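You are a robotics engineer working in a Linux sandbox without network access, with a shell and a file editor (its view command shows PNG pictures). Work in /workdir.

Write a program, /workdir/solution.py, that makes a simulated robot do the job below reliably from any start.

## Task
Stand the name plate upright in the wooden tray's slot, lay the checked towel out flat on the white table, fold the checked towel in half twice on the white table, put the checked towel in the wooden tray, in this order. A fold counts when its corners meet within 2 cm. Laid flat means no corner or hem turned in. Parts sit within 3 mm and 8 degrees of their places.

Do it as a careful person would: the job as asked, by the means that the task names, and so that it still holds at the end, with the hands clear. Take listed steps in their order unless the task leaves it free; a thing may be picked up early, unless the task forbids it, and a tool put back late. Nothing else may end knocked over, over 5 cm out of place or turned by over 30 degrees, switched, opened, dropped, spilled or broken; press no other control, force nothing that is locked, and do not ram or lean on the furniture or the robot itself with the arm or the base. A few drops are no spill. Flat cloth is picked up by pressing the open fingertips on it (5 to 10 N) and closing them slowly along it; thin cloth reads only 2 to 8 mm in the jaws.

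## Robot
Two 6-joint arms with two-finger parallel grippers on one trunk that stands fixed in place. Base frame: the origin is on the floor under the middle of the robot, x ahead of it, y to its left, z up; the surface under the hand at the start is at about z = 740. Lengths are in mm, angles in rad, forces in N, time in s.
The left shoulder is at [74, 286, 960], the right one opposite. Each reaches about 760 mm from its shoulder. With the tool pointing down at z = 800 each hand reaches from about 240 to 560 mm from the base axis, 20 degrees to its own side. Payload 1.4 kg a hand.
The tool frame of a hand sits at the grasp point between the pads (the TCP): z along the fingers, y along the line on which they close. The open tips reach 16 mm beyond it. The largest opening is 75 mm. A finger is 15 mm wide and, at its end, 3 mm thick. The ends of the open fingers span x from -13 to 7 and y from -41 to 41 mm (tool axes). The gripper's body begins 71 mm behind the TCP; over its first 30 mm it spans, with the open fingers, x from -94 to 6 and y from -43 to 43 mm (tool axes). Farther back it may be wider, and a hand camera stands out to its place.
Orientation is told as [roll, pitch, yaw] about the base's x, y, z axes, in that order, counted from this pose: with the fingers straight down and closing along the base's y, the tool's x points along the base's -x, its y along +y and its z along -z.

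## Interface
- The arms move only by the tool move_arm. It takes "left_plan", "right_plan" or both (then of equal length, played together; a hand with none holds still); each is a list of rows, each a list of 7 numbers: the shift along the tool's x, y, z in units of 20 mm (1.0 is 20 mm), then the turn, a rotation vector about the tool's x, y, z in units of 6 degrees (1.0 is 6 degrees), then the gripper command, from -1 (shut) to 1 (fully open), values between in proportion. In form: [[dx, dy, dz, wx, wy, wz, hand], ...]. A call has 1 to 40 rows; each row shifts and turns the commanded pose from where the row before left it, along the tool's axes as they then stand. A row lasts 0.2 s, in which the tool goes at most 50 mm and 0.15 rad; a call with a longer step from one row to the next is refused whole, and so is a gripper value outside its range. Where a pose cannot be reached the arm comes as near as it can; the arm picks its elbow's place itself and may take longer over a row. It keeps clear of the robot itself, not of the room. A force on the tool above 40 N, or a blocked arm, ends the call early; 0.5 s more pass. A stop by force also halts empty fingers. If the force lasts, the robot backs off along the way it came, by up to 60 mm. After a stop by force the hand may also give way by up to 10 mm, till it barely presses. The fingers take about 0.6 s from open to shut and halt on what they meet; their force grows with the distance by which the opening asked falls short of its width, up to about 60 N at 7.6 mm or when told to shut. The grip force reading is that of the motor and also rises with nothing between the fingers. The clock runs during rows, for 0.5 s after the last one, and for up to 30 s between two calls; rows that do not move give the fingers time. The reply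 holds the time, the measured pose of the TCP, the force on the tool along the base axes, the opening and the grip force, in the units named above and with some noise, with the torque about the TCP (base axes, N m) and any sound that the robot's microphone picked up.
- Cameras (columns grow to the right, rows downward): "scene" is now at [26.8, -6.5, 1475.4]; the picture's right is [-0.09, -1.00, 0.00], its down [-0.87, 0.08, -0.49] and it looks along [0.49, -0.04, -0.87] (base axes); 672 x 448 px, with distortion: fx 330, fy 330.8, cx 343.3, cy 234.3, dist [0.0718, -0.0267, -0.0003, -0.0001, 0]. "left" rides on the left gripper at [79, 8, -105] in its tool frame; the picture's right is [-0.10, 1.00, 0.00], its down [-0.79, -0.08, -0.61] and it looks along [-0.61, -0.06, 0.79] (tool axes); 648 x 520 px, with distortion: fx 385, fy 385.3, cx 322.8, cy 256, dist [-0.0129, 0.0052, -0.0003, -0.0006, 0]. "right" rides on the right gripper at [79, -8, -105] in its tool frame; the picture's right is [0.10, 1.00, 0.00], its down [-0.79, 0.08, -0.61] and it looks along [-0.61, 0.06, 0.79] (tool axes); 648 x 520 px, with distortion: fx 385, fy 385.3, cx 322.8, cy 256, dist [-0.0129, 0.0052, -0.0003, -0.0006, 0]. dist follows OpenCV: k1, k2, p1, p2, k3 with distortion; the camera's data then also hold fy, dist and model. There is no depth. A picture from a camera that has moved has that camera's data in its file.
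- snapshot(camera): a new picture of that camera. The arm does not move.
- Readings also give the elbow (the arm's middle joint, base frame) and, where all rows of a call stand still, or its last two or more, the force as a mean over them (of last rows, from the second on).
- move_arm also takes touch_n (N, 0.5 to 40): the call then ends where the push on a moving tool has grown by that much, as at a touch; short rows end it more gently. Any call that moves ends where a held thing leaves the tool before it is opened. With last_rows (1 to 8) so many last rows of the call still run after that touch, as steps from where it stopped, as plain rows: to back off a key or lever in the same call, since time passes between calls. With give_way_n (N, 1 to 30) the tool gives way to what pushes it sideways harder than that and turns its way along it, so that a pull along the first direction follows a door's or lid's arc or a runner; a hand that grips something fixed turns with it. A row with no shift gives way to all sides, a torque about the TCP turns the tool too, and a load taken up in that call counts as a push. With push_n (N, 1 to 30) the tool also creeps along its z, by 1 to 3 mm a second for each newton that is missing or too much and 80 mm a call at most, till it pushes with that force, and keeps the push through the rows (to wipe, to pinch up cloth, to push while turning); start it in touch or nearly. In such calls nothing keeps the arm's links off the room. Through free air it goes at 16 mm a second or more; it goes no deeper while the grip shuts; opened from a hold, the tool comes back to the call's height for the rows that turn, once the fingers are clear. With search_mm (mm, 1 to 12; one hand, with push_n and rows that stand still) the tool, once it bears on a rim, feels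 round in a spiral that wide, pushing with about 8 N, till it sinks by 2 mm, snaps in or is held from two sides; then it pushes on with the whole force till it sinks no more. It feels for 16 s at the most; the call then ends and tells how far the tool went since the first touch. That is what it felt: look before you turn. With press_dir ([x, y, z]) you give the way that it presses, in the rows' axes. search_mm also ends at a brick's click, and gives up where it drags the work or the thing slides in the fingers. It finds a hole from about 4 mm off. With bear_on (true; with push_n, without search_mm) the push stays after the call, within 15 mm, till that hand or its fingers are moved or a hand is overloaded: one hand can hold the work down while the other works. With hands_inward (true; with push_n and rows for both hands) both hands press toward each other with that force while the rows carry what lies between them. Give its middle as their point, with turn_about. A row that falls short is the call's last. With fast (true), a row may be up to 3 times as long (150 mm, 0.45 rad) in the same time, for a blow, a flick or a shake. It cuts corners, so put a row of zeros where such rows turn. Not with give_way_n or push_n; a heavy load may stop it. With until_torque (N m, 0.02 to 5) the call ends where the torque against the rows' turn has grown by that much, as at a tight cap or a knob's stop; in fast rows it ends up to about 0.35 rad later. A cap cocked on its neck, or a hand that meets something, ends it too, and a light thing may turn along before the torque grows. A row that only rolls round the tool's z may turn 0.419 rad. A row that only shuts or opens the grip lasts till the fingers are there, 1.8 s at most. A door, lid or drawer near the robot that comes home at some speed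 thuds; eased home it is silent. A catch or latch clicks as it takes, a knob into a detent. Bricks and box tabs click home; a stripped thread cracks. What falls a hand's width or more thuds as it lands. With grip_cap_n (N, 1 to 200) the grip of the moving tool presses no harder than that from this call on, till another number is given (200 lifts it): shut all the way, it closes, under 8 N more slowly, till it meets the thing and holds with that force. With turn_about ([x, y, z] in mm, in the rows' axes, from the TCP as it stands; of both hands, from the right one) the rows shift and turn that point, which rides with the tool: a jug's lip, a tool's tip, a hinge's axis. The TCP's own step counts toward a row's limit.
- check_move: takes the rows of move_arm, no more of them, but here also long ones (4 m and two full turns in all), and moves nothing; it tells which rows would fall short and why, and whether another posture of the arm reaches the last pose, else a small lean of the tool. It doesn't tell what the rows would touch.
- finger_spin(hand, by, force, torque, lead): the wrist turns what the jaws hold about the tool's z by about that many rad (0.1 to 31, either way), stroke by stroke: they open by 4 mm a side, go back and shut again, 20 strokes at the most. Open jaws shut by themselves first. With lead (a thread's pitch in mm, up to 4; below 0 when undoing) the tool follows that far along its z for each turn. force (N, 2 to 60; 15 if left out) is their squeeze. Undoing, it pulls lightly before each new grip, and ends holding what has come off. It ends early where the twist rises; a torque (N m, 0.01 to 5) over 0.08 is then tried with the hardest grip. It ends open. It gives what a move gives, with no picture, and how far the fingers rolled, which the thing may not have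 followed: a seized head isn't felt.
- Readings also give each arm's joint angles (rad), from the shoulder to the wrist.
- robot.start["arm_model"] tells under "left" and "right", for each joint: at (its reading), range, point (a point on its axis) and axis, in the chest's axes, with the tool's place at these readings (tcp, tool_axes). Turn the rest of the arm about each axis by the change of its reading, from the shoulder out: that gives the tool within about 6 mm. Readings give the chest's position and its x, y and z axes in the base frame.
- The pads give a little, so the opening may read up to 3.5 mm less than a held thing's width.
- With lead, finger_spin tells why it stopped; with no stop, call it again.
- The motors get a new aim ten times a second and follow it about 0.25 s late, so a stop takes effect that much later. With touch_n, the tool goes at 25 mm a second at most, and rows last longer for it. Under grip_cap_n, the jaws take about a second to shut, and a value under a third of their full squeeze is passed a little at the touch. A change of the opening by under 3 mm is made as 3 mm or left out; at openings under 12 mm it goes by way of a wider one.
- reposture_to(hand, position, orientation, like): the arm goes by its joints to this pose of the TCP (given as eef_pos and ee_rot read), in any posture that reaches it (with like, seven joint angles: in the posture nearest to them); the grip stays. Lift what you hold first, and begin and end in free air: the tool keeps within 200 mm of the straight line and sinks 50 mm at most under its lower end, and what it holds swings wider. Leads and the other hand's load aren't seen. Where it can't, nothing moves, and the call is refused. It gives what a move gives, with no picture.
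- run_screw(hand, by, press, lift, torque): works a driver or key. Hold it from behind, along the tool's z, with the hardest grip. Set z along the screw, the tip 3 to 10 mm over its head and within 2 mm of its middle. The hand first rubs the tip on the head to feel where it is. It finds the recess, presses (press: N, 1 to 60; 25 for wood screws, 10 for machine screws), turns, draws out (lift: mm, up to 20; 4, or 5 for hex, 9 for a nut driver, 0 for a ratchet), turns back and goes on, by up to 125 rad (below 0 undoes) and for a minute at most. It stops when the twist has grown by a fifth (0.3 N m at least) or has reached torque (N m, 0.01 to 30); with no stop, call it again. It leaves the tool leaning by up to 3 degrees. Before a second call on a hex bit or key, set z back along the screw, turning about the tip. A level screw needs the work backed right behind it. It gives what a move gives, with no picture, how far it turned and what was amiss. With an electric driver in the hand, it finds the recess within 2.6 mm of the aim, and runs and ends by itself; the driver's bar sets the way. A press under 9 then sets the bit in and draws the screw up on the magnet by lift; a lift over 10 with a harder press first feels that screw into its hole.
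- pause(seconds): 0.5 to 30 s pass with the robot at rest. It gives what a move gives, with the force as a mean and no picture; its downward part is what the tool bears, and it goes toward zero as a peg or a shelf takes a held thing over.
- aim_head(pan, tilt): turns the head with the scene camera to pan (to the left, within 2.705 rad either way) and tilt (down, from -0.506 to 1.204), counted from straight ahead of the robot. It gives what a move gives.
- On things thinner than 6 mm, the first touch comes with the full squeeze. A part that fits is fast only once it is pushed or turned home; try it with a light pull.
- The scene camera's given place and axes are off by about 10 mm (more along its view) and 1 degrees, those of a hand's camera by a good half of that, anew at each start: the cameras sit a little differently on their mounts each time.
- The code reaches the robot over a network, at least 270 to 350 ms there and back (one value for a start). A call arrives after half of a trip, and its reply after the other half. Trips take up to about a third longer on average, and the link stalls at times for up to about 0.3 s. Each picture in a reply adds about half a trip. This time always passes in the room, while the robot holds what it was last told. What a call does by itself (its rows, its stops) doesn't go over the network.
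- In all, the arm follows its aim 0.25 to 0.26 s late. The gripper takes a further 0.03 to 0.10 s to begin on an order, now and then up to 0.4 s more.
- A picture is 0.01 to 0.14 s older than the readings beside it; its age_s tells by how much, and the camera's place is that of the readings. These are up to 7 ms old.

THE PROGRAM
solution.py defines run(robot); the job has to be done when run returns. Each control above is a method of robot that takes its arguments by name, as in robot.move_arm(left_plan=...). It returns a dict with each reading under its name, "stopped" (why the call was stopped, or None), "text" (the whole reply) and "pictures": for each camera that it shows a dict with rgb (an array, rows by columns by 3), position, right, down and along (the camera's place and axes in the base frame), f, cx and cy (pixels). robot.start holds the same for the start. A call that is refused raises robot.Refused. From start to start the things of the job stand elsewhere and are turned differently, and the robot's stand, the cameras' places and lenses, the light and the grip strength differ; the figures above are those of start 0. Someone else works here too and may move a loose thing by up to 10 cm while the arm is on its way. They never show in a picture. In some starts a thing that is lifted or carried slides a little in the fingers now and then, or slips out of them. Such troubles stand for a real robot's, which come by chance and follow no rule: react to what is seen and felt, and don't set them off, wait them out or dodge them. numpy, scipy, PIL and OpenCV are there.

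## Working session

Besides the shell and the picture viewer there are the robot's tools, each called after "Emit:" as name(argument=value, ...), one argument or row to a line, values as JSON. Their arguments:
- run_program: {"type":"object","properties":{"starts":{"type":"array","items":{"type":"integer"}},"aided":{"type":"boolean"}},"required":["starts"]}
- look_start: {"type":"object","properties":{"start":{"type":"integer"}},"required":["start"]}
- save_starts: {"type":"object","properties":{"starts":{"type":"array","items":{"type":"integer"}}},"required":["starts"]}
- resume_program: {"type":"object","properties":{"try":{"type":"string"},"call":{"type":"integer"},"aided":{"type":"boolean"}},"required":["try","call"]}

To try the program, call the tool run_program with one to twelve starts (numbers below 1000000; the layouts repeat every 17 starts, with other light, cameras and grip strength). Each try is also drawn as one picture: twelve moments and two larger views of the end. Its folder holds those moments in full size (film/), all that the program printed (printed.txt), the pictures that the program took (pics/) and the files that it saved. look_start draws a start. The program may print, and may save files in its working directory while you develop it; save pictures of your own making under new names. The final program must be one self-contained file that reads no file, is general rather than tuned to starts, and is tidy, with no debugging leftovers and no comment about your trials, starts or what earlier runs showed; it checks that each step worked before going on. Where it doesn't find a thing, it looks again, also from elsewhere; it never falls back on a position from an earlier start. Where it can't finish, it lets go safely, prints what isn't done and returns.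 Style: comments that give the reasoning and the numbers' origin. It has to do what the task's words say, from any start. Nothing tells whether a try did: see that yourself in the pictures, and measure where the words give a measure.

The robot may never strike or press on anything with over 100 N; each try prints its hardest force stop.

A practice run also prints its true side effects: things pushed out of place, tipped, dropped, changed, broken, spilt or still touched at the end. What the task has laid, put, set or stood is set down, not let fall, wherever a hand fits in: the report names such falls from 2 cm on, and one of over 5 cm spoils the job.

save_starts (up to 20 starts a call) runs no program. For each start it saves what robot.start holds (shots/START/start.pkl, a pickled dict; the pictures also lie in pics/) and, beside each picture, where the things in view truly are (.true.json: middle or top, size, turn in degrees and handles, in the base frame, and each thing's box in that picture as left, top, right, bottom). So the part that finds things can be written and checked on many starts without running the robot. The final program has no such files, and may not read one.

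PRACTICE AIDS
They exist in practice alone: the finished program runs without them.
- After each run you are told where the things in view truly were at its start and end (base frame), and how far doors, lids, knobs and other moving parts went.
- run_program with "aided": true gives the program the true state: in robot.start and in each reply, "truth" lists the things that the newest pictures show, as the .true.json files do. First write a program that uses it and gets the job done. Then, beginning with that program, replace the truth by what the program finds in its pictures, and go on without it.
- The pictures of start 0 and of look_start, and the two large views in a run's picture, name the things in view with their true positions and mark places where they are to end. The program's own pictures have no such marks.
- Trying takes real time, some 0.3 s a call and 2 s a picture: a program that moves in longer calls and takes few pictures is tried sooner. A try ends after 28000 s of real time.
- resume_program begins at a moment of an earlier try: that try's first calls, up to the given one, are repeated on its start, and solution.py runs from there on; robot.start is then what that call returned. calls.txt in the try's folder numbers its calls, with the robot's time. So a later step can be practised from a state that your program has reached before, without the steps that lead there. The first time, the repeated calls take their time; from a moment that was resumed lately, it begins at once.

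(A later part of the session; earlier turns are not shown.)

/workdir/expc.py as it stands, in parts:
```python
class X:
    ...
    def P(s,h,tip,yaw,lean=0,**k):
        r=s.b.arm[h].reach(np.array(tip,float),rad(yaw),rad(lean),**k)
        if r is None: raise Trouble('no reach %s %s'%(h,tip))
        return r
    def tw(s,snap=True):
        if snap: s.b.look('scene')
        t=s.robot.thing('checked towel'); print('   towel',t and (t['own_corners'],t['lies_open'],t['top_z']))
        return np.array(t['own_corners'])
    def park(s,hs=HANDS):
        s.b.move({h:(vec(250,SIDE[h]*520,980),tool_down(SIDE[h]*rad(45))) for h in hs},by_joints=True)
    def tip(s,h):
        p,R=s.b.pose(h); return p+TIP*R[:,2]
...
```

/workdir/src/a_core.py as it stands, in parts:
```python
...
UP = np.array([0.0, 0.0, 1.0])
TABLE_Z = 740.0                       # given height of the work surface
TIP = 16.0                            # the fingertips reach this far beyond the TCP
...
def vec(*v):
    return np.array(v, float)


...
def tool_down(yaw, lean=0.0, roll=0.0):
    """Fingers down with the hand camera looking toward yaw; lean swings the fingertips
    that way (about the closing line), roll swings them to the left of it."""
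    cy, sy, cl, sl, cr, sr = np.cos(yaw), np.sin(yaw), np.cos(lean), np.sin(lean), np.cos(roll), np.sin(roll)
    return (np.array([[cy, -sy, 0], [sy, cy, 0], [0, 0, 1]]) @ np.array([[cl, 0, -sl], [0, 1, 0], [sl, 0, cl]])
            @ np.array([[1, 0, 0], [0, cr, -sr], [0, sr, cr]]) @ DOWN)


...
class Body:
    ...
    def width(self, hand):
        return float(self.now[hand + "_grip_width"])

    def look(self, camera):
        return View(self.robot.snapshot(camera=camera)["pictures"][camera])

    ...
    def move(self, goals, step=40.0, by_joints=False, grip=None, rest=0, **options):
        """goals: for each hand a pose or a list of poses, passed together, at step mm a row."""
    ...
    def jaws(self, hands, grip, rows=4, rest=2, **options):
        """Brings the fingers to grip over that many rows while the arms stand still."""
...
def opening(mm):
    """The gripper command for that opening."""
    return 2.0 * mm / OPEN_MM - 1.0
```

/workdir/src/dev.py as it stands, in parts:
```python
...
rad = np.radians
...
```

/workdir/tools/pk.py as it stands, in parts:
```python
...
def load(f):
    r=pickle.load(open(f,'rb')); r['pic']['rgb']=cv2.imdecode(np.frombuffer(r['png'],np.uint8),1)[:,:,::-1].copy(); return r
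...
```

```bash
cd /workdir && cat src/dev.py | cut -c1-300 && cat expc.py && cat exp.py && cat tools/pk.py tools/top.py tools/reg.py tools/mont.py
```

```text
# ---- development aids
import time as _time, pickle as _pickle
np.set_printoptions(precision=1, suppress=True, linewidth=220)
rad = np.radians


class Spy:
    def __init__(self, robot, verbose=True):
        self._r = robot; self.start = robot.start; self.Refused = robot.Refused; self.n = 0; self.truth = robot.start.get('truth'); self.v = verbose
        self.log = []
        self.last = robot.start

    def __getattr__(self, name):
        f = getattr(self._r, name)
        def call(**k):
            t0 = _time.time()
            r = f(**k); self.n += 1
            if r.get('truth'): self.truth = r['truth']
            if 'left_eef_pos' in r: self.last = r
            if name == 'snapshot':
                rec = dict(pic=r['pictures'][k['camera']], truth=r.get('truth'), cam=k['camera'], state={a: b for a, b in self.last.items() if a not in ('pictures', 'text', 'truth', 'arm_model')})
                rec['pic'] = dict(rec['pic']); rec['png'] = cv2.imencode('.png', rec['pic'].pop('rgb')[:, :, ::-1])[1].tobytes()
                _pickle.dump(rec, open('s%03d_%s.pkl' % (self.n, k['camera']), 'wb'))
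                if self.v: print('#%d snap %s' % (self.n, k['camera']))
            elif name == 'move_arm' and self.v:
                s = ''
                for h in HANDS:
                    if h + '_plan' in k:
                        s += ' %s n%d p%s r%s F%s w%.1f g%.0f' % (h[0], len(k[h + '_plan']), np.array(r[h + '_eef_pos']), np.degrees(r[h + '_ee_rot']), np.array(r[h + '_wrist_force']), r[h + '_grip_width'], r[h + '_grip_force'])
                extra = [l for l in r['text'].split('\n') if not l.startswith(('stopped', 'time', 'left_', 'right_', 'left joints', 'right joints', 'chest', 'head'))]
                print('#%d t%.1f%s %s %s real %.1f' % (self.n, r['time'], s, (r['stopped'] or '')[:90], extra or '', _time.time() - t0))
            return r
        return call

    def thing(self, name):
        for t in self.truth or []:
            if t['name'] == name: return t


ARM_MODEL = {'left': {'at': [0.77405, 0.30491, 0.0, 1.56032, 1.27357, 1.57446, 0.77004], 'range': [[-2.58309, 3.01942], [-1.53589, 2.05949], [0.0, 0.0], [0.03491, 3.05433], [-1.53589, 1.53589], [0.03491, 3.10669], [-2.05949, 2.05949]], 'point': [[60.0, 300.0, -40.9], [74.3, 286.0, 0.0], [74.3, 286.0

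class X:
    def __init__(s,robot):
        s.robot=Spy(robot)
        if 'arm_model' not in robot.start: robot.start['arm_model']=ARM_MODEL
        if 'left_eef_pos' not in robot.start: 
            r=robot.pause(seconds=0.5); robot.start.update(r)
        s.b=Body(s.robot)
        for h in HANDS: s.b.grip[h]=-1.0 if s.b.width(h)<10 else opening(s.b.width(h))
    def P(s,h,tip,yaw,lean=0,**k):
        r=s.b.arm[h].reach(np.array(tip,float),rad(yaw),rad(lean),**k)
        if r is None: raise Trouble('no reach %s %s'%(h,tip))
        return r
    def tw(s,snap=True):
        if snap: s.b.look('scene')
        t=s.robot.thing('checked towel'); print('   towel',t and (t['own_corners'],t['lies_open'],t['top_z']))
        return np.array(t['own_corners'])
    def park(s,hs=HANDS):
        s.b.move({h:(vec(250,SIDE[h]*520,980),tool_down(SIDE[h]*rad(45))) for h in hs},by_joints=True)
    def tip(s,h):
        p,R=s.b.pose(h); return p+TIP*R[:,2]
    def pinch(s,t,op=36,press=16,look=True,rows=12,up=40):
        b=s.b
        for k in range(3):
            ps={h:s.P(h,at_height(p,TABLE_Z),y,0,on_table=True) for h,(p,y) in t.items()}
            b.move({h:(p+UP*50,R) for h,(p,R) in ps.items()},by_joints=True,grip=opening(op))
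            b.move({h:[(p+UP*12,R),(p-UP*press,R)] for h,(p,R) in ps.items()},step=9,rest=1)
            if look:
                for h in t: b.look(h)
            b.jaws(list(t),-1,rows=rows,rest=2)
            b.move({h:(p+UP*up,R) for h,(p,R) in ps.items()},step=14)
            if look:
                for h in t: b.look(h)
            t={h:v for h,v in t.items() if b.width(h)<0.6}
            if not t: return
            press+=5
        raise Trouble('pinch')
    def release(s,hs,op=30,up=60):
        b=s.b
        b.jaws(hs,opening(op),rows=3,rest=1)
        b.move({h:(b.aim[h][0]+UP*up,b.aim[h][1]) for h in hs},step=15)
def run(robot):
    x=X(robot); b=x.b; x.robot.v=False
    x.park()
    x.robot.aim_head(pan=0.0,tilt=1.05)
    b.look('scene')
    t=np.array(x.robot.thing('linen tray')['top']); pl=x.robot.thing('name plate') 
    mid=t[1]+320
    b.move({'left':x.P('left',(t[0]-120,mid,900),-20,0)},by_joints=True); b.look('left')
    b.move({'left':x.P('left',(t[0]-50,max(t[1]+230,-150),950),-85,15)},by_joints=True); b.look('left')
    x.park(['left'])
    b.move({'right':x.P('right',(t[0]-120,mid-60,900),10,0)},by_joints=True); b.look('right')
    b.move({'right':x.P('right',(t[0]-130,t[1],950),0,0)},by_joints=True); b.look('right')
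    b.move({'right':x.P('right',(t[0]-130,t[1]+30,930),-90,0)},by_joints=True); b.look('right')
    b.move({'right':x.P('right',(max(t[0]-230,240),t[1]+30,930),-80,0)},by_joints=True); b.look('right')
    b.move({'right':x.P('right',(t[0]-154,t[1]-20,830),-90,0)},by_joints=True); b.look('right')
    pl=x.robot.thing('name plate')
    c=np.array(pl['centre']); yaw=pl['yaw']
    if c[0]>225:
        b.move({'right':x.P('right',c+UP*55+along(rad(yaw))*15,yaw,0)},by_joints=True); b.look('right')
    else:
        b.move({'right':x.P('right',(260,c[1],900),-90,0)},by_joints=True); b.look('right')
        for xx in (230,215,200,185,170):
            p0,R0=b.aim['right']; rows=[]
            for p,R in [(vec(xx,c[1],950),tool_down(rad(-90))),(vec(xx,c[1],785),tool_down(rad(-90)))]:
                rows.append([float(a) for a in np.r_[R0.T@(p-p0)/20,rotvec(R0.T@R)/ROW_RAD,1]]); p0,R0=p,R
            print(xx,c[1],robot.check_move(right_plan=rows)['text'])
import sys,pickle,glob,cv2,numpy as np
sys.path.insert(0,'/workdir/tools')
from mont import mont
def load(f):
    r=pickle.load(open(f,'rb')); r['pic']['rgb']=cv2.imdecode(np.frombuffer(r['png'],np.uint8),1)[:,:,::-1].copy(); return r
def thing(r,name):
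    for t in r['truth'] or []:
        if t['name']==name: return t
if __name__=='__main__':
    out,cols,scale=sys.argv[1],int(sys.argv[2]),float(sys.argv[3]); fs=sys.argv[4:]
    cv2.imwrite(out,mont([load(f)['pic']['rgb'][:,:,::-1].copy() for f in fs],cols,scale,[f[5:][-34:-4] for f in fs]))
import sys; sys.path.insert(0,'/workdir/tools'); sys.path.insert(0,'/workdir/src')
from pk import *
from a_core import View
def top(f,x=(150,750),y=(-300,480),res=1.0,z=741):
    r=load(f); v=View(r['pic'])
    X,Y=np.meshgrid(np.arange(x[1],x[0],-res),np.arange(y[1],y[0],-res),indexing='ij')
    uv=v.project(np.stack([X,Y,X*0+z],-1)).astype(np.float32)
    im=cv2.remap(v.rgb[:,:,::-1].copy(),uv[...,0],uv[...,1],cv2.INTER_CUBIC)
    t=thing(r,'checked towel') if r['truth'] else None
    if t:
        for k,c in enumerate(t['own_corners']):
            q=v.on_level(v.project(np.array(c)),z)
            cv2.circle(im,(int((y[1]-q[1])/res),int((x[1]-q[0])/res)),3,(255,0,0),-1)
    return im
if __name__=='__main__':
    out,cols,res=sys.argv[1],int(sys.argv[2]),float(sys.argv[3]); fs=sys.argv[4:]
    cv2.imwrite(out,mont([top(f,res=res) for f in fs],cols,1.0,[f[5:][-34:-4] for f in fs]))
import sys; sys.path.insert(0,'/workdir/tools'); sys.path.insert(0,'/workdir/src')
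from pk import *
from a_core import *
import copy
np.set_printoptions(precision=1,suppress=True,linewidth=200)
def tips(v,p,R,w):
    out=[]
    g=cv2.GaussianBlur(v.rgb[:,:,0].astype(np.float32),(0,0),0.8)
    for s in(-1,1):
        u,r=v.project(p+R@vec(6,s*(w/2+1.2),16)).astype(int)
        win=g[r-50:r+60,u-55:u+55]
        lo,hi=np.percentile(win,4),np.percentile(win[:30],50)
        lab,n=ndimage.label(win<(lo+hi)/2)
        k=np.bincount(lab[-1][lab[-1]>0]).argmax()
        ys,xs=np.nonzero(lab==k); m=ys<=ys.min()+2
        out.append((xs[m].mean()+u-55,ys.min()+r-50-0.0))
    return np.array(out)
def mount(v,p,R,w):
    uv=tips(v,p,R,w); P=np.array([p+R@vec(6,s*(w/2+1.2),16) for s in(-1,1)])
    f=lambda d:(v.project(P-R@d)-uv).ravel()
    r=optimize.least_squares(f,np.zeros(3)); return r.x,r.fun
def state(r,h):
    return np.array(r[h+'_eef_pos']),Rotation.from_euler('xyz',r[h+'_ee_rot']).as_matrix()@DOWN
def red(rgb):
    f=cv2.GaussianBlur(rgb.astype(np.float32),(0,0),0.7)+4
    return np.log(f[...,0]/f[...,1])
if __name__=='__main__':
    A=[]
    for i in range(17):
        d=pickle.load(open(f'/workdir/shots/{i}/start.pkl','rb'))
        for h in HANDS:
            v=View(d['pictures'][h]); m,res=mount(v,*state(d,h),d[h+'_grip_width']); A.append(m)
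            if i<3: print(i,h,m,res)
    print(np.median(A,0),np.std(A,0))
    s=load('/workdir/runs/008_start0/s030_scene.pkl'); sv=View(s['pic'])
    g=cv2.GaussianBlur(sv.rgb.astype(np.float32).mean(2),(0,0),0.6)
    # table corners and the far right towel corner read from the picture
    P=np.array([[775,480,740],[775,-590,740],[185,-590,740.]]); 
    uv=np.array([[331,310],[1125,260],[1327,687]])/2.2-0.27
    P=np.vstack([P,[[526,-156,754]],[[615,-307.5,770],[615,-532.5,770],[325,-532.5,770]]]); uv=np.vstack([uv,[[0,0]],np.array([[950,352],[1131,339],[1220,546]])/2.2-0.27])
    keep=[0,1,2,4,5,6]
    def mv(v,x,c):
        w=copy.copy(v); Q=rot(x[:3]); w.R=Q@v.R; w.p=c+Q@(v.p-c)+x[3:]; return w
    r=optimize.least_squares(lambda x:np.r_[(mv(sv,x,sv.p).project(P[keep])-uv[keep]).ravel(),x[:3]/0.02,x[3:]/12],np.zeros(6),x_scale=[.01]*3+[5]*3)
    print('scene',np.degrees(r.x[:3]),r.x[3:],r.fun); sv=mv(sv,r.x,sv.p)
    SR=red(sv.rgb)
    for h in HANDS:
        r0=load('/workdir/runs/009_start0/s0%s_%s.pkl'%({'left':'20','right':'45'}[h],h))
        m,res=mount(View(r0['pic']),*state(r0['state'],h),74.9); print(h,m,res)
        for f in sorted(glob.glob(f'/workdir/runs/009_start0/s*_{h}.pkl')):
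            r=load(f); v=View(r['pic']); p,R=state(r['state'],h); v.p=v.p+R@m
            HR=cv2.GaussianBlur(red(v.rgb),(0,0),3); dark=ndimage.binary_dilation((v.rgb[:,:,0]<85),iterations=8)
            ys,xs=np.mgrid[10:400:6,10:640:6]; ok=~dark[ys,xs]; px=np.c_[xs[ok],ys[ok]].astype(float)
            G=v.on_level(px,741); ok=(G[:,0]>345)&(G[:,0]<550)&(G[:,1]>-175)&(G[:,1]<215); px=px[ok]; val=HR[px[:,1].astype(int),px[:,0].astype(int)]; val=(val-val.mean())/val.std()
            rc=v.rays(px)@v.R
            def res(x):
                w=mv(v,x,p); d=rc@w.R.T; G=w.p+d*((741.5-w.p[2])/d[:,2])[:,None]; q=sv.project(G)
                a=ndimage.map_coordinates(SR,[q[:,1],q[:,0]],order=1); return (a-a.mean())/a.std()-val
            best=None
            for dx in(-12,0,12):
                for dy in(-12,0,12):
                    o=optimize.least_squares(res,[0,0,0,dx,dy,0],x_scale=[.01]*3+[2]*3,diff_step=None,max_nfev=25)
                    if best is None or o.cost<best.cost: best=o
            x=best.x
            print(f[-14:-4],p,np.degrees(r['state'][h+'_ee_rot']),'rot base',np.degrees(x[:3]),'tool',np.degrees(R.T@x[:3]),'dp',x[3:],'rms %.2f'%np.sqrt(np.mean(best.fun**2)))
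import sys, cv2, numpy as np
def mont(ims, cols, scale=1.0, labels=None):
    ims=[cv2.resize(i,None,fx=scale,fy=scale,interpolation=cv2.INTER_AREA if scale<1 else cv2.INTER_CUBIC) for i in ims]
    h=max(i.shape[0] for i in ims); w=max(i.shape[1] for i in ims)
    rows=(len(ims)+cols-1)//cols
    out=np.zeros((rows*h,cols*w,3),np.uint8)
    for k,i in enumerate(ims):
        r,c=divmod(k,cols)
        if i.ndim==2: i=cv2.cvtColor(i,cv2.COLOR_GRAY2BGR)
        out[r*h:r*h+i.shape[0],c*w:c*w+i.shape[1]]=i
        if labels: cv2.putText(out,str(labels[k]),(c*w+4,r*h+16),cv2.FONT_HERSHEY_SIMPLEX,0.5,(0,255,255),1,cv2.LINE_AA)
    return out
if __name__=='__main__':
    out,cols,scale=sys.argv[1],int(sys.argv[2]),float(sys.argv[3])
    fs=sys.argv[4:]
    cv2.imwrite(out,mont([cv2.imread(f) for f in fs],cols,scale,[f[-28:] for f in fs]))
```

View /workdir/start0/pics/000_scene.png

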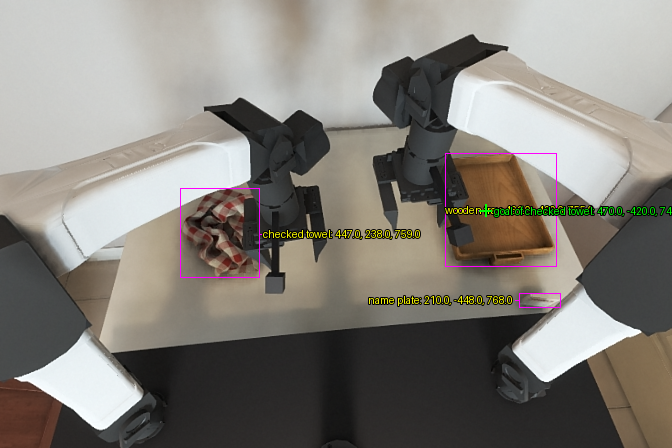

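```bash
cd /workdir && ls runs/010_start0 runs/008_start0 && python tools/pk.py tmp/a.png 3 0.8 runs/010_start0/s0*.pkl && python - <<'E'
import sys; sys.path.insert(0,'tools')
from pk import *
r=load('runs/010_start0/s003_scene.pkl')
for t in r['truth']: print(t)
E
```

```text
runs/008_start0:
calls.txt
film
film.png
pics
printed.txt
s006_right.pkl
s009_right.pkl
s012_right.pkl
s015_right.pkl
s017_scene.pkl
s023_scene.pkl
s027_left.pkl
s028_right.pkl
s030_scene.pkl
solution.py

runs/010_start0:
calls.txt
film
film.png
pics
printed.txt
s003_scene.pkl
s005_left.pkl
s007_left.pkl
s010_right.pkl
s012_right.pkl
s014_right.pkl
s016_right.pkl
s018_right.pkl
s020_right.pkl
solution.py
{'name': 'name plate', 'centre': [210.0, -448.0, 768.0], 'size': [56.0, 8.0, 56.0], 'yaw': -102.0, 'tilt': 0, 'foot_top_z': [740.0, 796.0]}
{'name': 'checked towel', 'centre': [447.0, 238.0, 759.0], 'corners': [[459.0, 349.0, 754.0], [340.0, 160.0, 756.0], [504.0, 135.0, 744.0], [608.0, 287.0, 741.0]], 'top_z': 798.0, 'own_corners': [[408.0, 245.0, 741.0], [339.0, 164.0, 770.0], [445.0, 144.0, 741.0], [608.0, 287.0, 741.0]], 'lies_open': 0.3}
{'name': 'white table', 'top': [480.0, -55.0, 740.0], 'size': [1070.0, 590.0], 'yaw': -90.0}
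{'name': 'linen tray', 'top': [470.0, -420.0, 746.0], 'size': [213.0, 278.0], 'yaw': -90.0}
{'name': 'wooden tray', 'centre': [461.0, -420.0, 755.0], 'size': [225.0, 308.0, 30.0], 'yaw': -90.0, 'tilt': 0, 'foot_top_z': [740.0, 770.0]}
```

View /workdir/tmp/a.png

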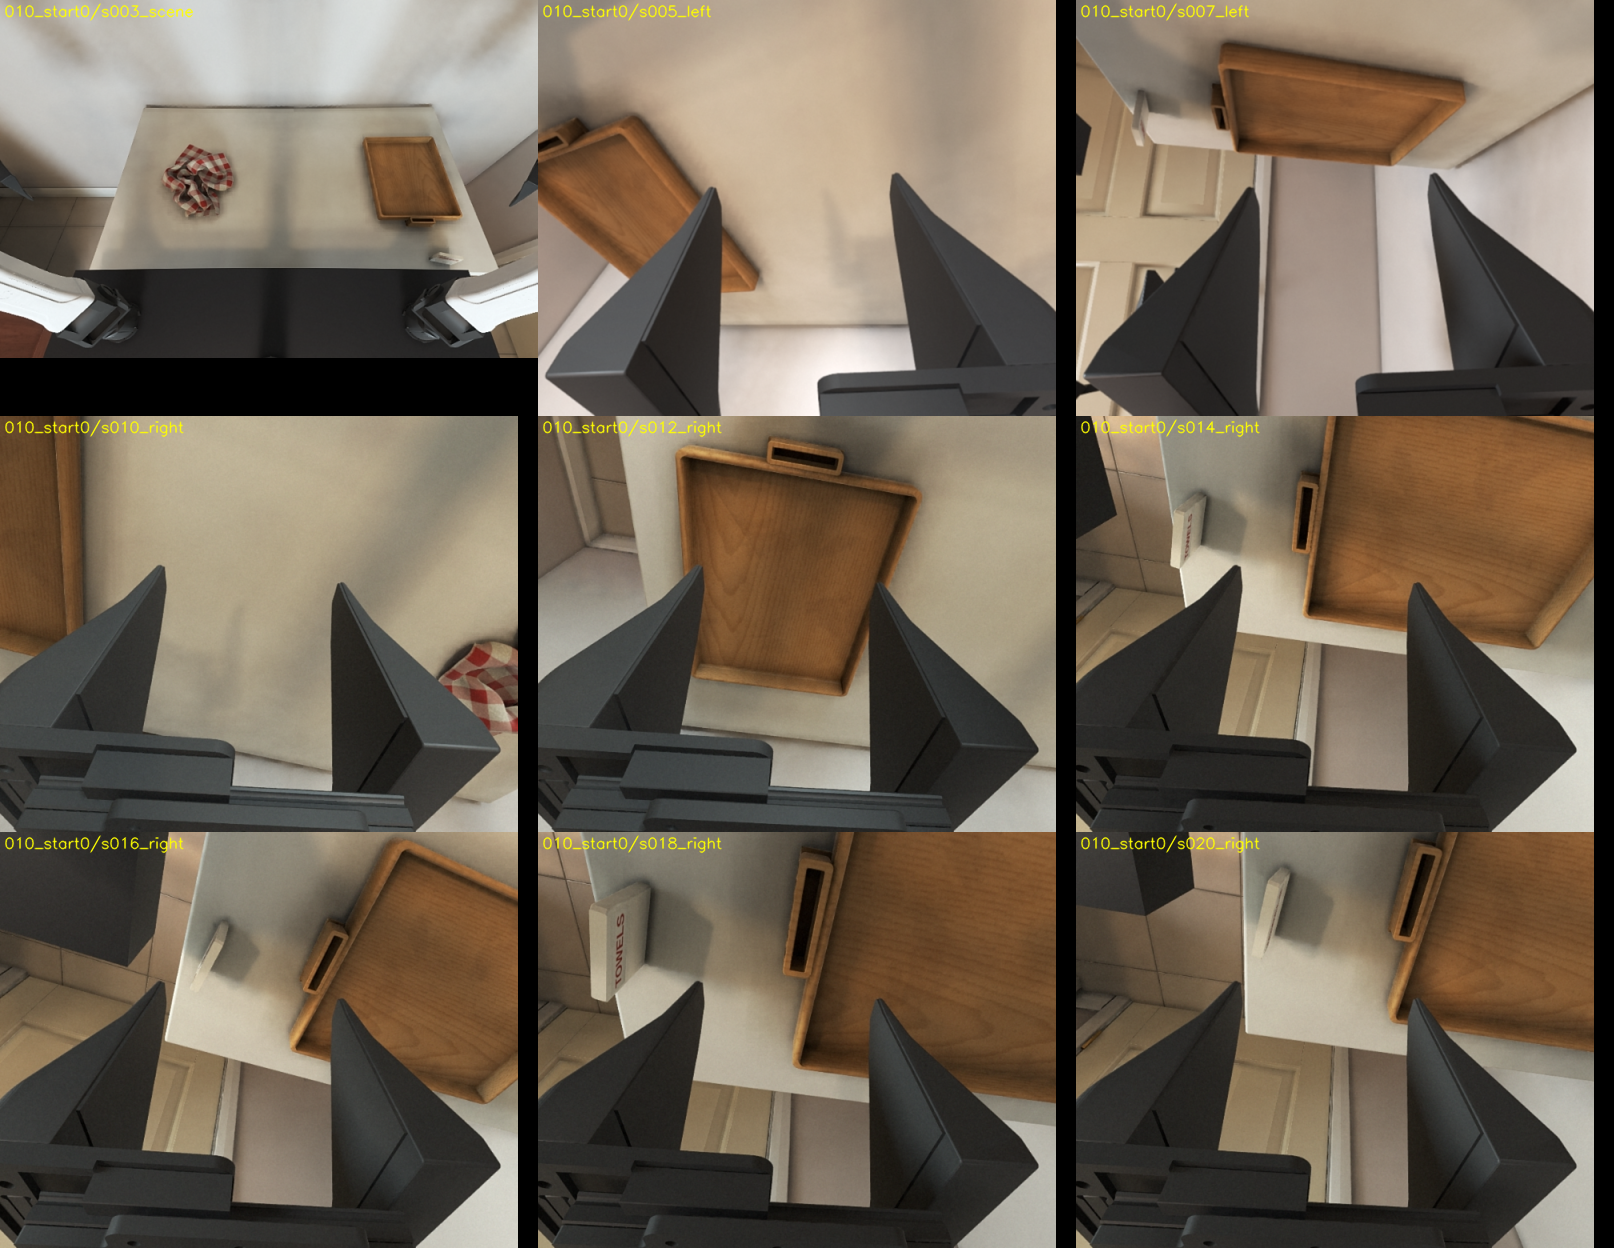

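```bash
cd /workdir && cat runs/008_start0/printed.txt | cut -c1-260; cat runs/008_start0/solution.py | sed -n '/^def run/,$p'; tail -20 runs/008_start0/calls.txt | cut -c1-200; python tools/top.py tmp/a.png 2 1.0 runs/008_start0/s017_scene.pkl runs/008_start0/s030_scene.pkl
```

```text
#1 t55.5 r n2 p[ 288.8 -184.5  764.2] r[  0.3 -10.8  44.9] F[0.1 1.2 1.4] w1.5 g60   real 2.3
#2 t57.5 r n4 p[ 284.3 -191.3  762.2] r[-0.5 -8.8 45.1] F[ 0.3 -0.2  0.2] w30.0 g0   real 4.6
#3 t59.1 r n4 p[ 282.4 -192.   820.5] r[-0.3 -8.3 45.1] F[ 0.  -0.8 -1.5] w30.0 g0   real 2.9
   towel ([[477.0, -13.0, 741.0], [218.0, -156.0, 741.0], [479.0, 164.0, 741.0], [303.0, 272.0, 762.0]], 0.53, 787.0)
#4 t61.7 r n8 p[451.  -16.3 798.6] r[-1.1 -5.3  0.1] F[-5.7 -4.1 -0.2] w36.1 g0   real 4.7
#5 t64.5 r n10 p[452.3 -14.9 759.1] r[-0.9 -5.5  0.3] F[ 3.1  1.9 10.8] w35.7 g0   real 5.8
#6 snap right
#7 t69.6 r n14 p[455.5  -9.2 758.3] r[ 0.6 -6.6  0. ] F[1.  1.3 9.6] w0.0 g46   real 9.6
#8 t71.2 r n4 p[448.4 -16.9 780.9] r[-1.3 -4.4  0.1] F[-0.7  0.1 -0.9] w0.0 g45   real 3.7
#9 snap right
#10 t72.8 r n1 p[449.  -15.9 793.1] r[-1.4 -4.8  0.2] F[ 0.9  0.5 -1.2] w36.1 g0   real 2.1
#11 t75.6 r n10 p[450.5 -14.5 758.6] r[-0.8 -5.5  0.4] F[ 0.5  0.2 12.3] w35.7 g0   real 4.8
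#12 snap right
#13 t80.0 r n14 p[453.6  -8.2 758.4] r[ 0.5 -6.4  0.2] F[-2.9  0.3  9.8] w2.3 g60   real 8.3
#14 t81.8 r n5 p[446.  -14.  780.9] r[-1.1 -4.2  0.3] F[-1.8 -0.4 -1.6] w1.9 g60   real 3.5
#15 snap right
#16 t87.8 l n23 p[ 602.   225.6 1086.2] r[  0.5 -54.  -32.1] F[-1.7 -0.8 -1.5] w1.9 g60 r n23 p[ 605.2 -128.2 1083. ] r[ -0.4 -54.   31.1] F[-2.5  1.  -1.5] w1.9 g60   real 11.3
#17 snap scene
   towel ([[631.0, -109.0, 1094.0], [613.0, -164.0, 799.0], [554.0, 212.0, 794.0], [625.0, 210.0, 1075.0]], 0.1, 1094.0)
#18 t89.9 l n3 p[ 586.2  224.6 1032.1] r[ -0.5 -45.3 -31.6] F[ 5.  -0.1  1.4] w1.9 g60 r n3 p[ 587.9 -129.1 1027.1] r[  0.9 -45.   30.2] F[-4.   1.1 -0.8] w1.9 g60   real 2.6
   towel ([[615.0, -109.0, 1032.0], [572.0, -167.0, 745.0], [518.0, 223.0, 744.0], [607.0, 210.0, 1016.0]], 0.14, 1032.0)
#19 t91.7 l n5 p[508.9 225.3 939.2] r[ -1.7 -35.3 -30.9] F[ 4.4 -1.9  1. ] w1.9 g60 r n5 p[ 509.3 -125.5  938.5] r[  1.5 -35.1  30.5] F[5.2 3.9 0.5] w1.9 g60   real 3.1
   towel ([[536.0, -107.0, 938.0], [561.0, -169.0, 754.0], [518.0, 235.0, 741.0], [527.0, 212.0, 918.0]], 0.31, 938.0)
#20 t93.8 l n6 p[413.1 224.5 853.4] r[ -1.8 -25.6 -30.9] F[ 2.8 -2.9 -0.1] w1.9 g60 r n6 p[ 414.7 -123.8  850.8] r[  1.9 -26.1  29.9] F[ 0.5  2.6 -0.1] w1.9 g60   real 4.0
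   towel ([[443.0, -107.0, 846.0], [560.0, -169.0, 754.0], [529.0, 247.0, 741.0], [429.0, 213.0, 829.0]], 0.54, 851.0)
#21 t95.4 l n4 p[349.2 223.  797.6] r[ -1.6 -17.  -30.8] F[ 1.3 -2.9  0.3] w1.9 g60 r n4 p[ 350.5 -122.   796.5] r[  2.1 -17.1  29.5] F[1.3 3.7 0.6] w1.9 g60   real 4.1
   towel ([[379.0, -107.0, 787.0], [560.0, -169.0, 754.0], [529.0, 247.0, 741.0], [362.0, 214.0, 770.0]], 0.7, 794.0)
#22 t97.1 l n3 p[299.7 223.3 770.3] r[ -1.9 -12.  -30.5] F[-2.1 -1.3  1.2] w1.9 g60 r n3 p[ 303.4 -119.8  771.9] r[  2.6 -12.4  29.3] F[0.5 3.2 0.4] w1.9 g60   real 3.9
   towel ([[332.0, -105.0, 760.0], [532.0, -158.0, 754.0], [517.0, 249.0, 741.0], [312.0, 216.0, 744.0]], 0.74, 770.0)
#23 snap scene
   towel ([[332.0, -105.0, 760.0], [532.0, -158.0, 754.0], [517.0, 249.0, 741.0], [312.0, 216.0, 744.0]], 0.74, 770.0)
#24 t98.8 l n2 p[299.5 222.8 760.8] r[ -1.8 -12.5 -30.5] F[-1.1 -2.7  8.1] w1.9 g61 r n2 p[ 299.6 -119.9  760.5] r[  2.3 -12.6  29.2] F[0.4 1.8 2.7] w1.9 g60   real 3.2
#25 t100.9 l n4 p[300.2 227.6 759.2] r[ -0.3 -11.9 -29.9] F[-0.6 -0.9  6.2] w30.0 g1 r n4 p[ 297.  -124.4  758.8] r[  1.5 -11.8  29.5] F[0.6 1.6 3.2] w29.6 g0   real 4.8
#26 t102.5 l n4 p[288.  236.4 810.8] r[  0.7  -8.8 -30.1] F[ 0.1 -1.  -0.5] w30.0 g0 r n4 p[ 285.3 -138.2  809.3] r[-0.3 -8.4 29.8] F[ 0.8  0.  -1.6] w30.0 g0   real 3.3
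#27 snap left
#28 snap right
#29 t106.8 l n12 p[247.9 518.2 984.5] r[ 1.  -1.2 44.6] F[-0.4 -1.4 -0.9] w30.0 g0 r n12 p[ 247.1 -520.9  983.4] r[ -1.8  -0.1 -45. ] F[-0.7  1.  -2. ] w30.0 g0   real 1.9
#30 snap scene
   towel ([[323.0, -134.0, 754.0], [526.0, -156.0, 754.0], [509.0, 247.0, 741.0], [305.0, 197.0, 767.0]], 0.75, 768.0)
def run(robot):
    x=X(robot); b=x.b
    b.move({'right':x.P('right',(290,-185,748),45,10)},step=15)
    x.release(['right'])
    c=x.tw(False)
    x.pinch({'right':(c[0]+vec(-20,3,0),0)})
    def two(xx,z,lean,w=365,yaw=30):
        return {'left':x.P('left',(xx,50+w/2,z),-yaw,lean),'right':x.P('right',(xx,50-w/2,z),yaw,lean)}
    def seq(l): return {h:[q[h] for q in l] for h in HANDS}
    b.move(seq([two(420,900,20,330),two(450,1090,45,350),two(620,1080,55)]),step=30,rest=3)
    x.tw()
    for q in [two(600,1020,45),two(520,930,35),two(420,840,25),two(350,780,15),two(300,755,10)]:
        b.move(q,step=25); x.tw(False)
    x.tw()
    b.move(two(295,740,10),step=10)
    x.release(HANDS)
    for h in HANDS: b.look(h)
    x.park(); x.tw()
30 75.6 s move_arm
31 76.0 s snapshot
32 80.0 s move_arm
33 81.8 s move_arm
34 82.2 s snapshot
35 87.8 s move_arm
36 88.1 s snapshot
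37 89.9 s move_arm
38 91.7 s move_arm
39 93.8 s move_arm
40 95.4 s move_arm
41 97.1 s move_arm
42 97.4 s snapshot
43 98.8 s move_arm
44 100.9 s move_arm
45 102.5 s move_arm
46 102.9 s snapshot
47 103.4 s snapshot
48 106.8 s move_arm
49 107.2 s snapshot
```

View /workdir/tmp/a.png

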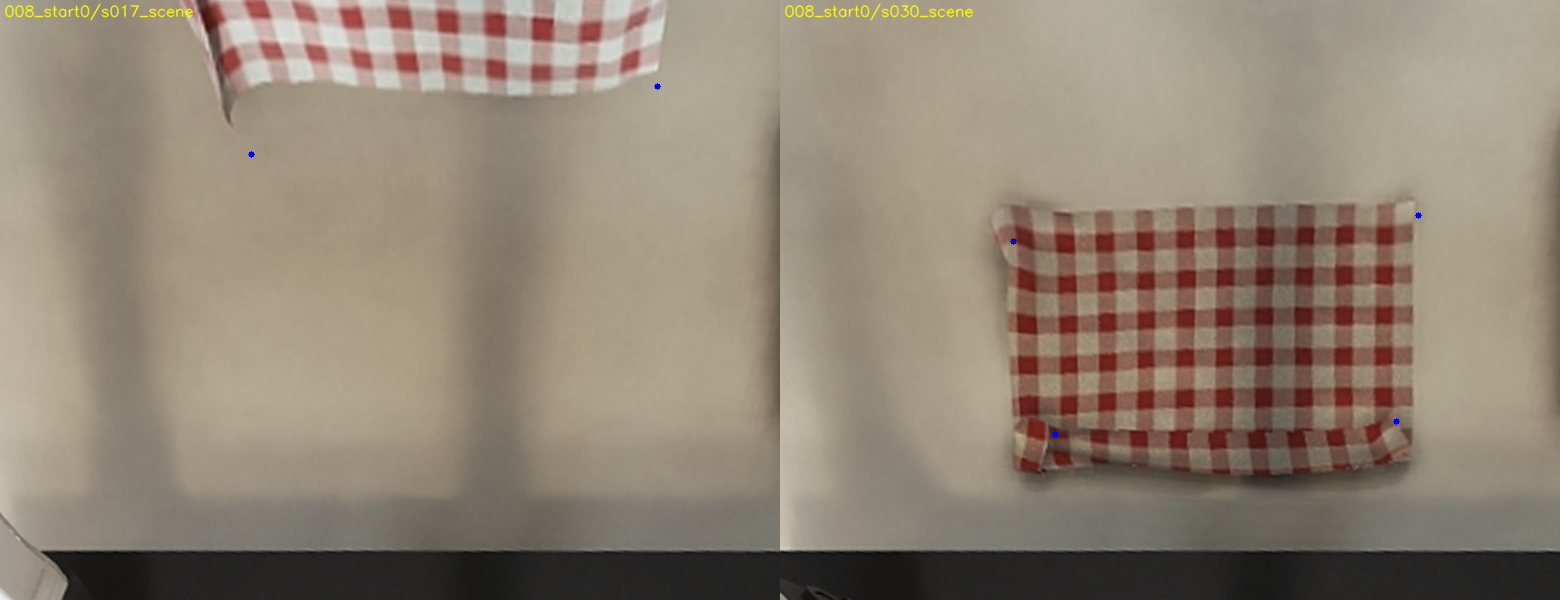

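View /workdir/runs/008_start0/film.png

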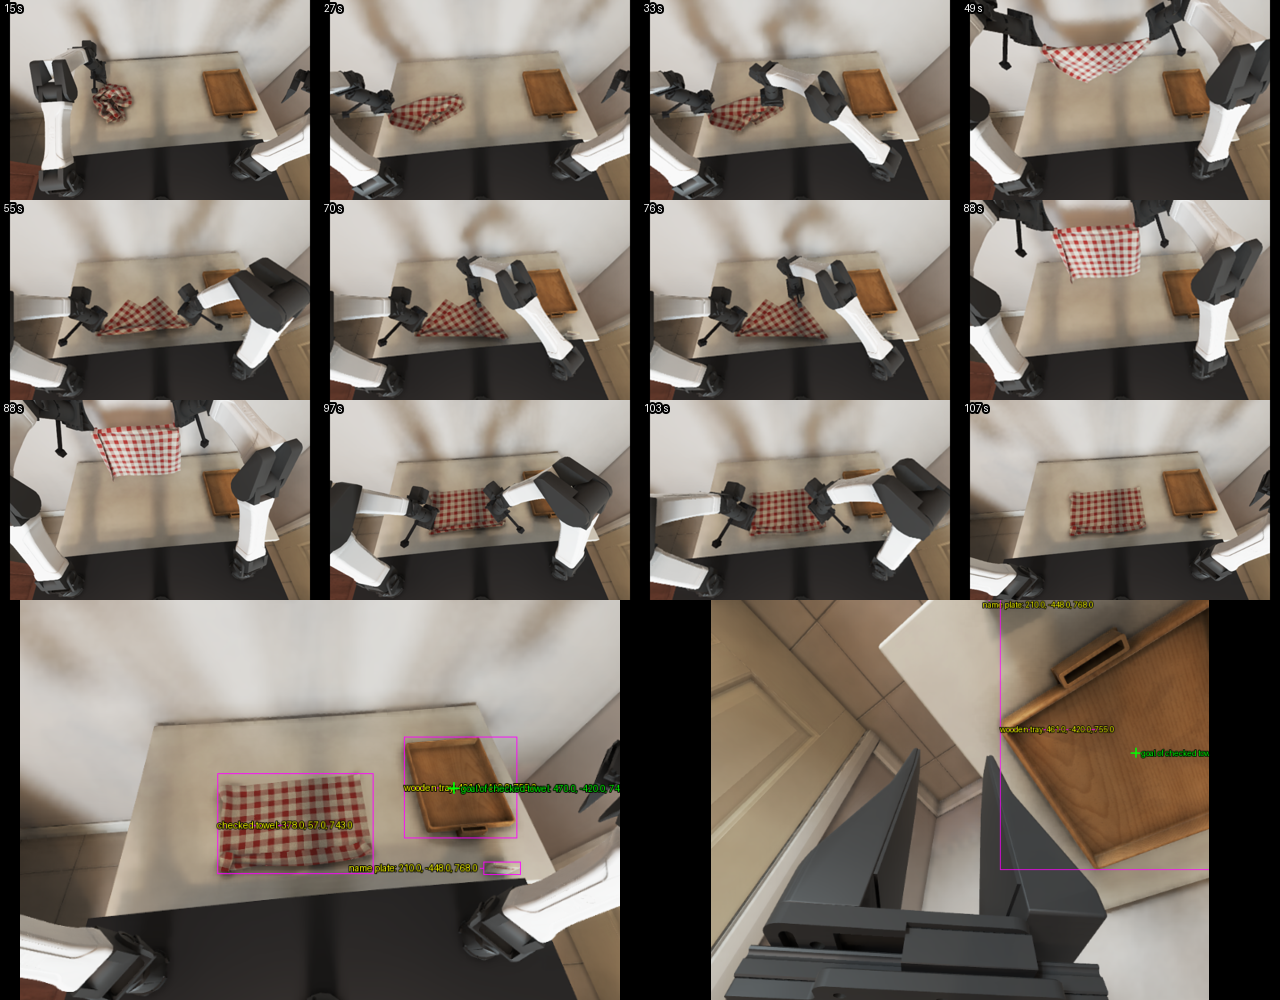

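```bash
cd /workdir && python tools/pk.py tmp/a.png 3 0.8 runs/008_start0/s006_right.pkl runs/008_start0/s009_right.pkl runs/008_start0/s012_right.pkl runs/008_start0/s015_right.pkl runs/008_start0/s027_left.pkl runs/008_start0/s028_right.pkl
```

```text
(no output)
```

View /workdir/tmp/a.png

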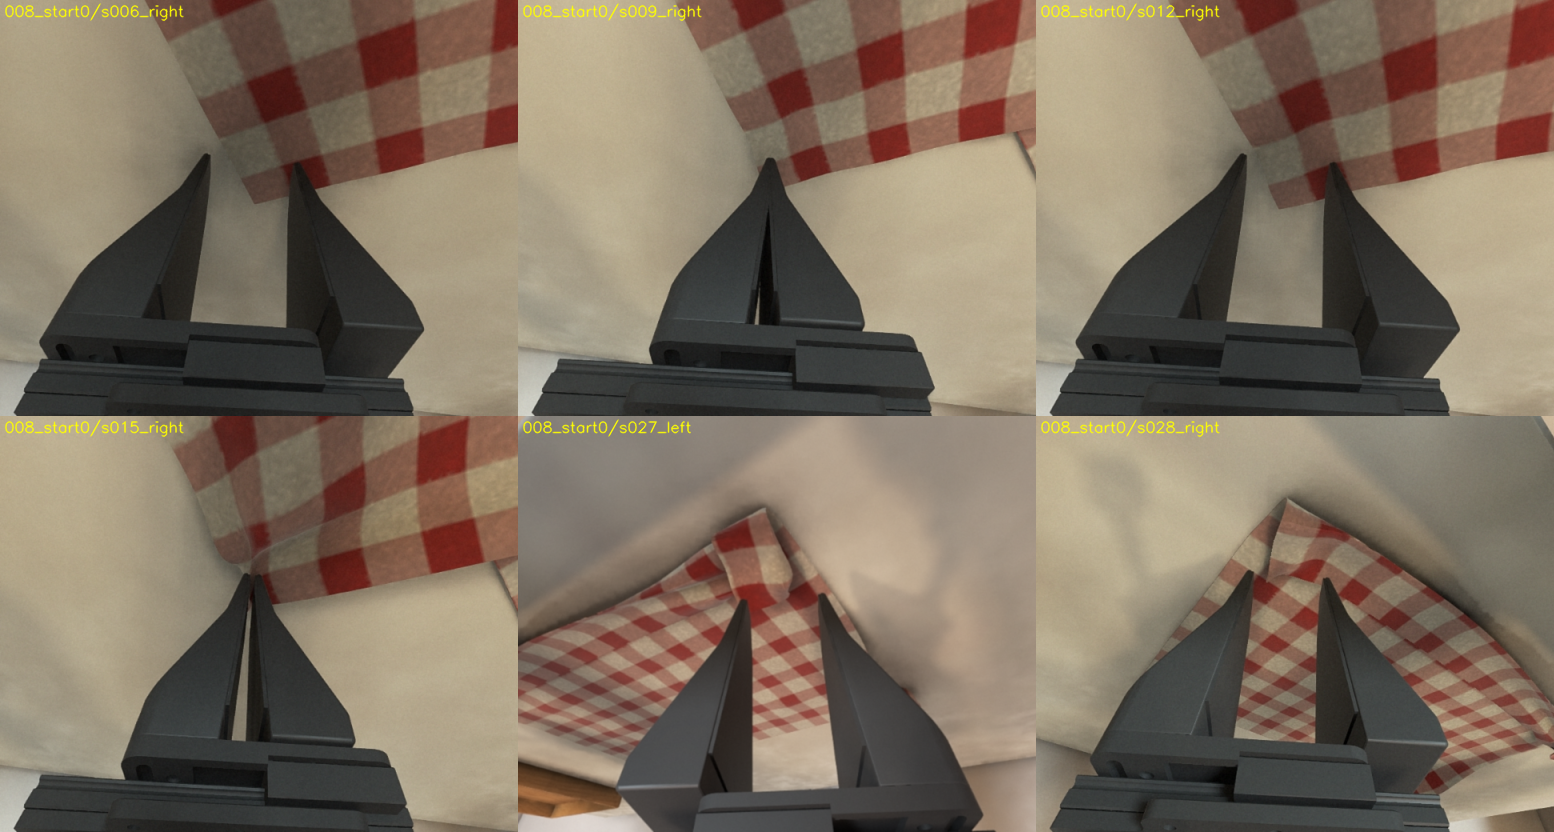

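```bash
cd /workdir && cat > exp.py <<'E'
def run(robot):
    x=X(robot); b=x.b; x.robot.v=False
    h='right'
    def trial(px,py,press,op,rows,yaw=0,lean=0,pic=False,roll=0):
        R=tool_down(rad(yaw),rad(lean),rad(roll)); p=vec(px,py,TABLE_Z)-TIP*R[:,2]
        b.move({h:(p+UP*25,R)},by_joints=True,grip=opening(op))
        b.move({h:[(p+UP*8,R),(p-UP*press,R)]},step=9,rest=2)
        f0=b.now[h+'_wrist_force']; t0=x.tip(h)
        b.jaws([h],-1,rows=rows,rest=2)
        w=b.width(h); f1=b.now[h+'_wrist_force']
        print('press',press,'op',op,'rows',rows,'yaw',yaw,'lean',lean,'roll',roll,'| w %.1f'%w,'F',np.array(f0),np.array(f1),t0,x.tip(h), b.now['stopped'])
        if pic:
            b.look(h)
        b.jaws([h],opening(30),rows=2,rest=1)
        b.move({h:(p+UP*25,R)},step=20)
    b.move({h:x.P(h,(420,-50,850),0)},by_joints=True)
    for k,(press,op,rows) in enumerate([(16,36,12),(10,36,12),(6,36,12),(2,36,12),(24,36,12),(16,36,4),(16,36,1),(16,20,6),(16,12,4),(16,60,16)]):
        trial(420+3*k,-60+7*k,press,op,rows,pic=k in(0,9))
    trial(430,0,16,30,8,lean=30,pic=True)
    trial(430,10,16,30,8,yaw=90,roll=0)
    trial(430,20,16,30,8,roll=8)
    trial(430,30,16,30,8,roll=-8)
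    trial(430,30,16,20,8,roll=20,pic=True)
    x.park(); x.tw()
E
cat src/a_core.py src/dev.py expc.py exp.py > solution.py
```

```text
(no output)
```

Emit:
resume_program(
  try="runs/008_start0",
  call=48,
  aided=true,
)

```text
start 0: the program ran to its end; ended at 296 s after 82 calls; force stops 0; side effects: none; picture: runs/011_start0/film.png
truly, at the start (base frame, mm): name plate middle [210.0, -448.0, 768.0], turned -102.0 degrees; checked towel middle [447.0, 238.0, 759.0], its own corners [[408.0, 245.0, 741.0], [339.0, 164.0, 770.0], [445.0, 144.0, 741.0], [608.0, 287.0, 741.0]], 30% lying open; white table top [480.0, -55.0, 740.0], turned -90.0 degrees; linen tray top [470.0, -420.0, 746.0], turned -90.0 degrees; wooden tray middle [461.0, -420.0, 755.0], turned -90.0 degrees
truly, at the end (base frame, mm): name plate middle [210.0, -448.0, 768.0], turned -102.0 degrees; checked towel middle [416.0, 28.0, 744.0], its own corners [[365.0, -146.0, 755.0], [549.0, -169.0, 754.0], [517.0, 251.0, 741.0], [338.0, 147.0, 764.0]], 69% lying open; white table top [480.0, -55.0, 740.0], turned -90.0 degrees; linen tray top [470.0, -420.0, 746.0], turned -90.0 degrees; wooden tray middle [461.0, -420.0, 755.0], turned -90.0 degrees
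press 16 op 36 rows 12 yaw 0 lean 0 roll 0 | w 1.5 F [-1.  -0.7  6.1] [1.1 0.9 5.6] [422.1 -57.3 742.3] [423.3 -55.4 742. ] None
press 10 op 36 rows 12 yaw 0 lean 0 roll 0 | w 1.1 F [-1.7 -1.1  3.4] [1.3 0.8 3.3] [426.6 -53.1 742.6] [427.5 -51.5 742.4] None
press 6 op 36 rows 12 yaw 0 lean 0 roll 0 | w 1.9 F [-0.1 -0.6  2.8] [0.6 0.4 1.6] [429.5 -45.6 743. ] [429.  -44.5 743.4] None
press 2 op 36 rows 12 yaw 0 lean 0 roll 0 | w 1.5 F [-1.3 -0.7  1.2] [-0.6 -0.8  0.9] [432.2 -38.2 745.3] [432.8 -38.8 744.4] None
press 24 op 36 rows 12 yaw 0 lean 0 roll 0 | w 1.9 F [-0.9 -1.5  7.9] [-1.9 -1.3  6.8] [436.2 -31.5 742.3] [437.2 -27.1 742. ] None
press 16 op 36 rows 4 yaw 0 lean 0 roll 0 | w 1.9 F [1.2 1.3 4.7] [5.5 2.9 4.9] [438.5 -24.2 742.8] [440.  -21.7 742.9] None
press 16 op 36 rows 1 yaw 0 lean 0 roll 0 | w 1.9 F [-2.2 -0.6  4.6] [1.4 0.3 3.7] [441.2 -17.3 743. ] [442.1 -14.1 742.9] None
press 16 op 20 rows 6 yaw 0 lean 0 roll 0 | w 1.9 F [-0.4 -0.7  4.9] [2.5 0.4 4.5] [445.2  -9.8 743. ] [445.   -9.3 743.3] None
press 16 op 12 rows 4 yaw 0 lean 0 roll 0 | w 0.0 F [1.5 0.6 5.2] [-0.9 -0.7  3.6] [447.3  -3.5 742.9] [447.8  -2.3 743. ] None
press 16 op 60 rows 16 yaw 0 lean 0 roll 0 | w 2.7 F [-1.7 -1.3  4.2] [1.6 1.9 4.6] [452.    4.2 743.5] [452.5   5.8 743.4] None
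press 16 op 30 rows 8 yaw 0 lean 30 roll 0 | w 6.8 F [-0.7 -0.7  5. ] [-0.5 -0.1  0.1] [440.3   6.5 745.1] [445.1  10.4 747.4] stopped in row 6 (right hand): the held thing left the tool; the commanded pose is now the measured one
press 16 op 30 rows 8 yaw 90 lean 0 roll 0 | w 1.5 F [0.3 0.3 7. ] [-0.5 -0.4  6.1] [430.3   8.9 742.4] [431.5   8.7 742.3] None
press 16 op 30 rows 8 yaw 0 lean 0 roll 8 | w 0.0 F [ 0.2 -0.4  7.8] [-1.5 -2.   6.9] [429.7  20.2 745.6] [430.   21.4 744.1] None
press 16 op 30 rows 8 yaw 0 lean 0 roll -8 | w 0.0 F [1.  0.2 6.8] [-1.2 -1.8  5.1] [428.9  26.8 743.9] [429.8  29.7 743.5] None
press 16 op 20 rows 8 yaw 0 lean 0 roll 20 | w 0.0 F [-1.9 -2.4  8.9] [-1.9 -2.2  6.3] [432.8  38.6 750.9] [434.6  38.8 746.4] None
   towel ([[365.0, -146.0, 755.0], [549.0, -169.0, 754.0], [517.0, 251.0, 741.0], [338.0, 147.0, 764.0]], 0.69, 771.0)
```

```bash
cd /workdir && python tools/pk.py tmp/a.png 3 0.8 runs/011_start0/s*.pkl
```

```text
(no output)
```

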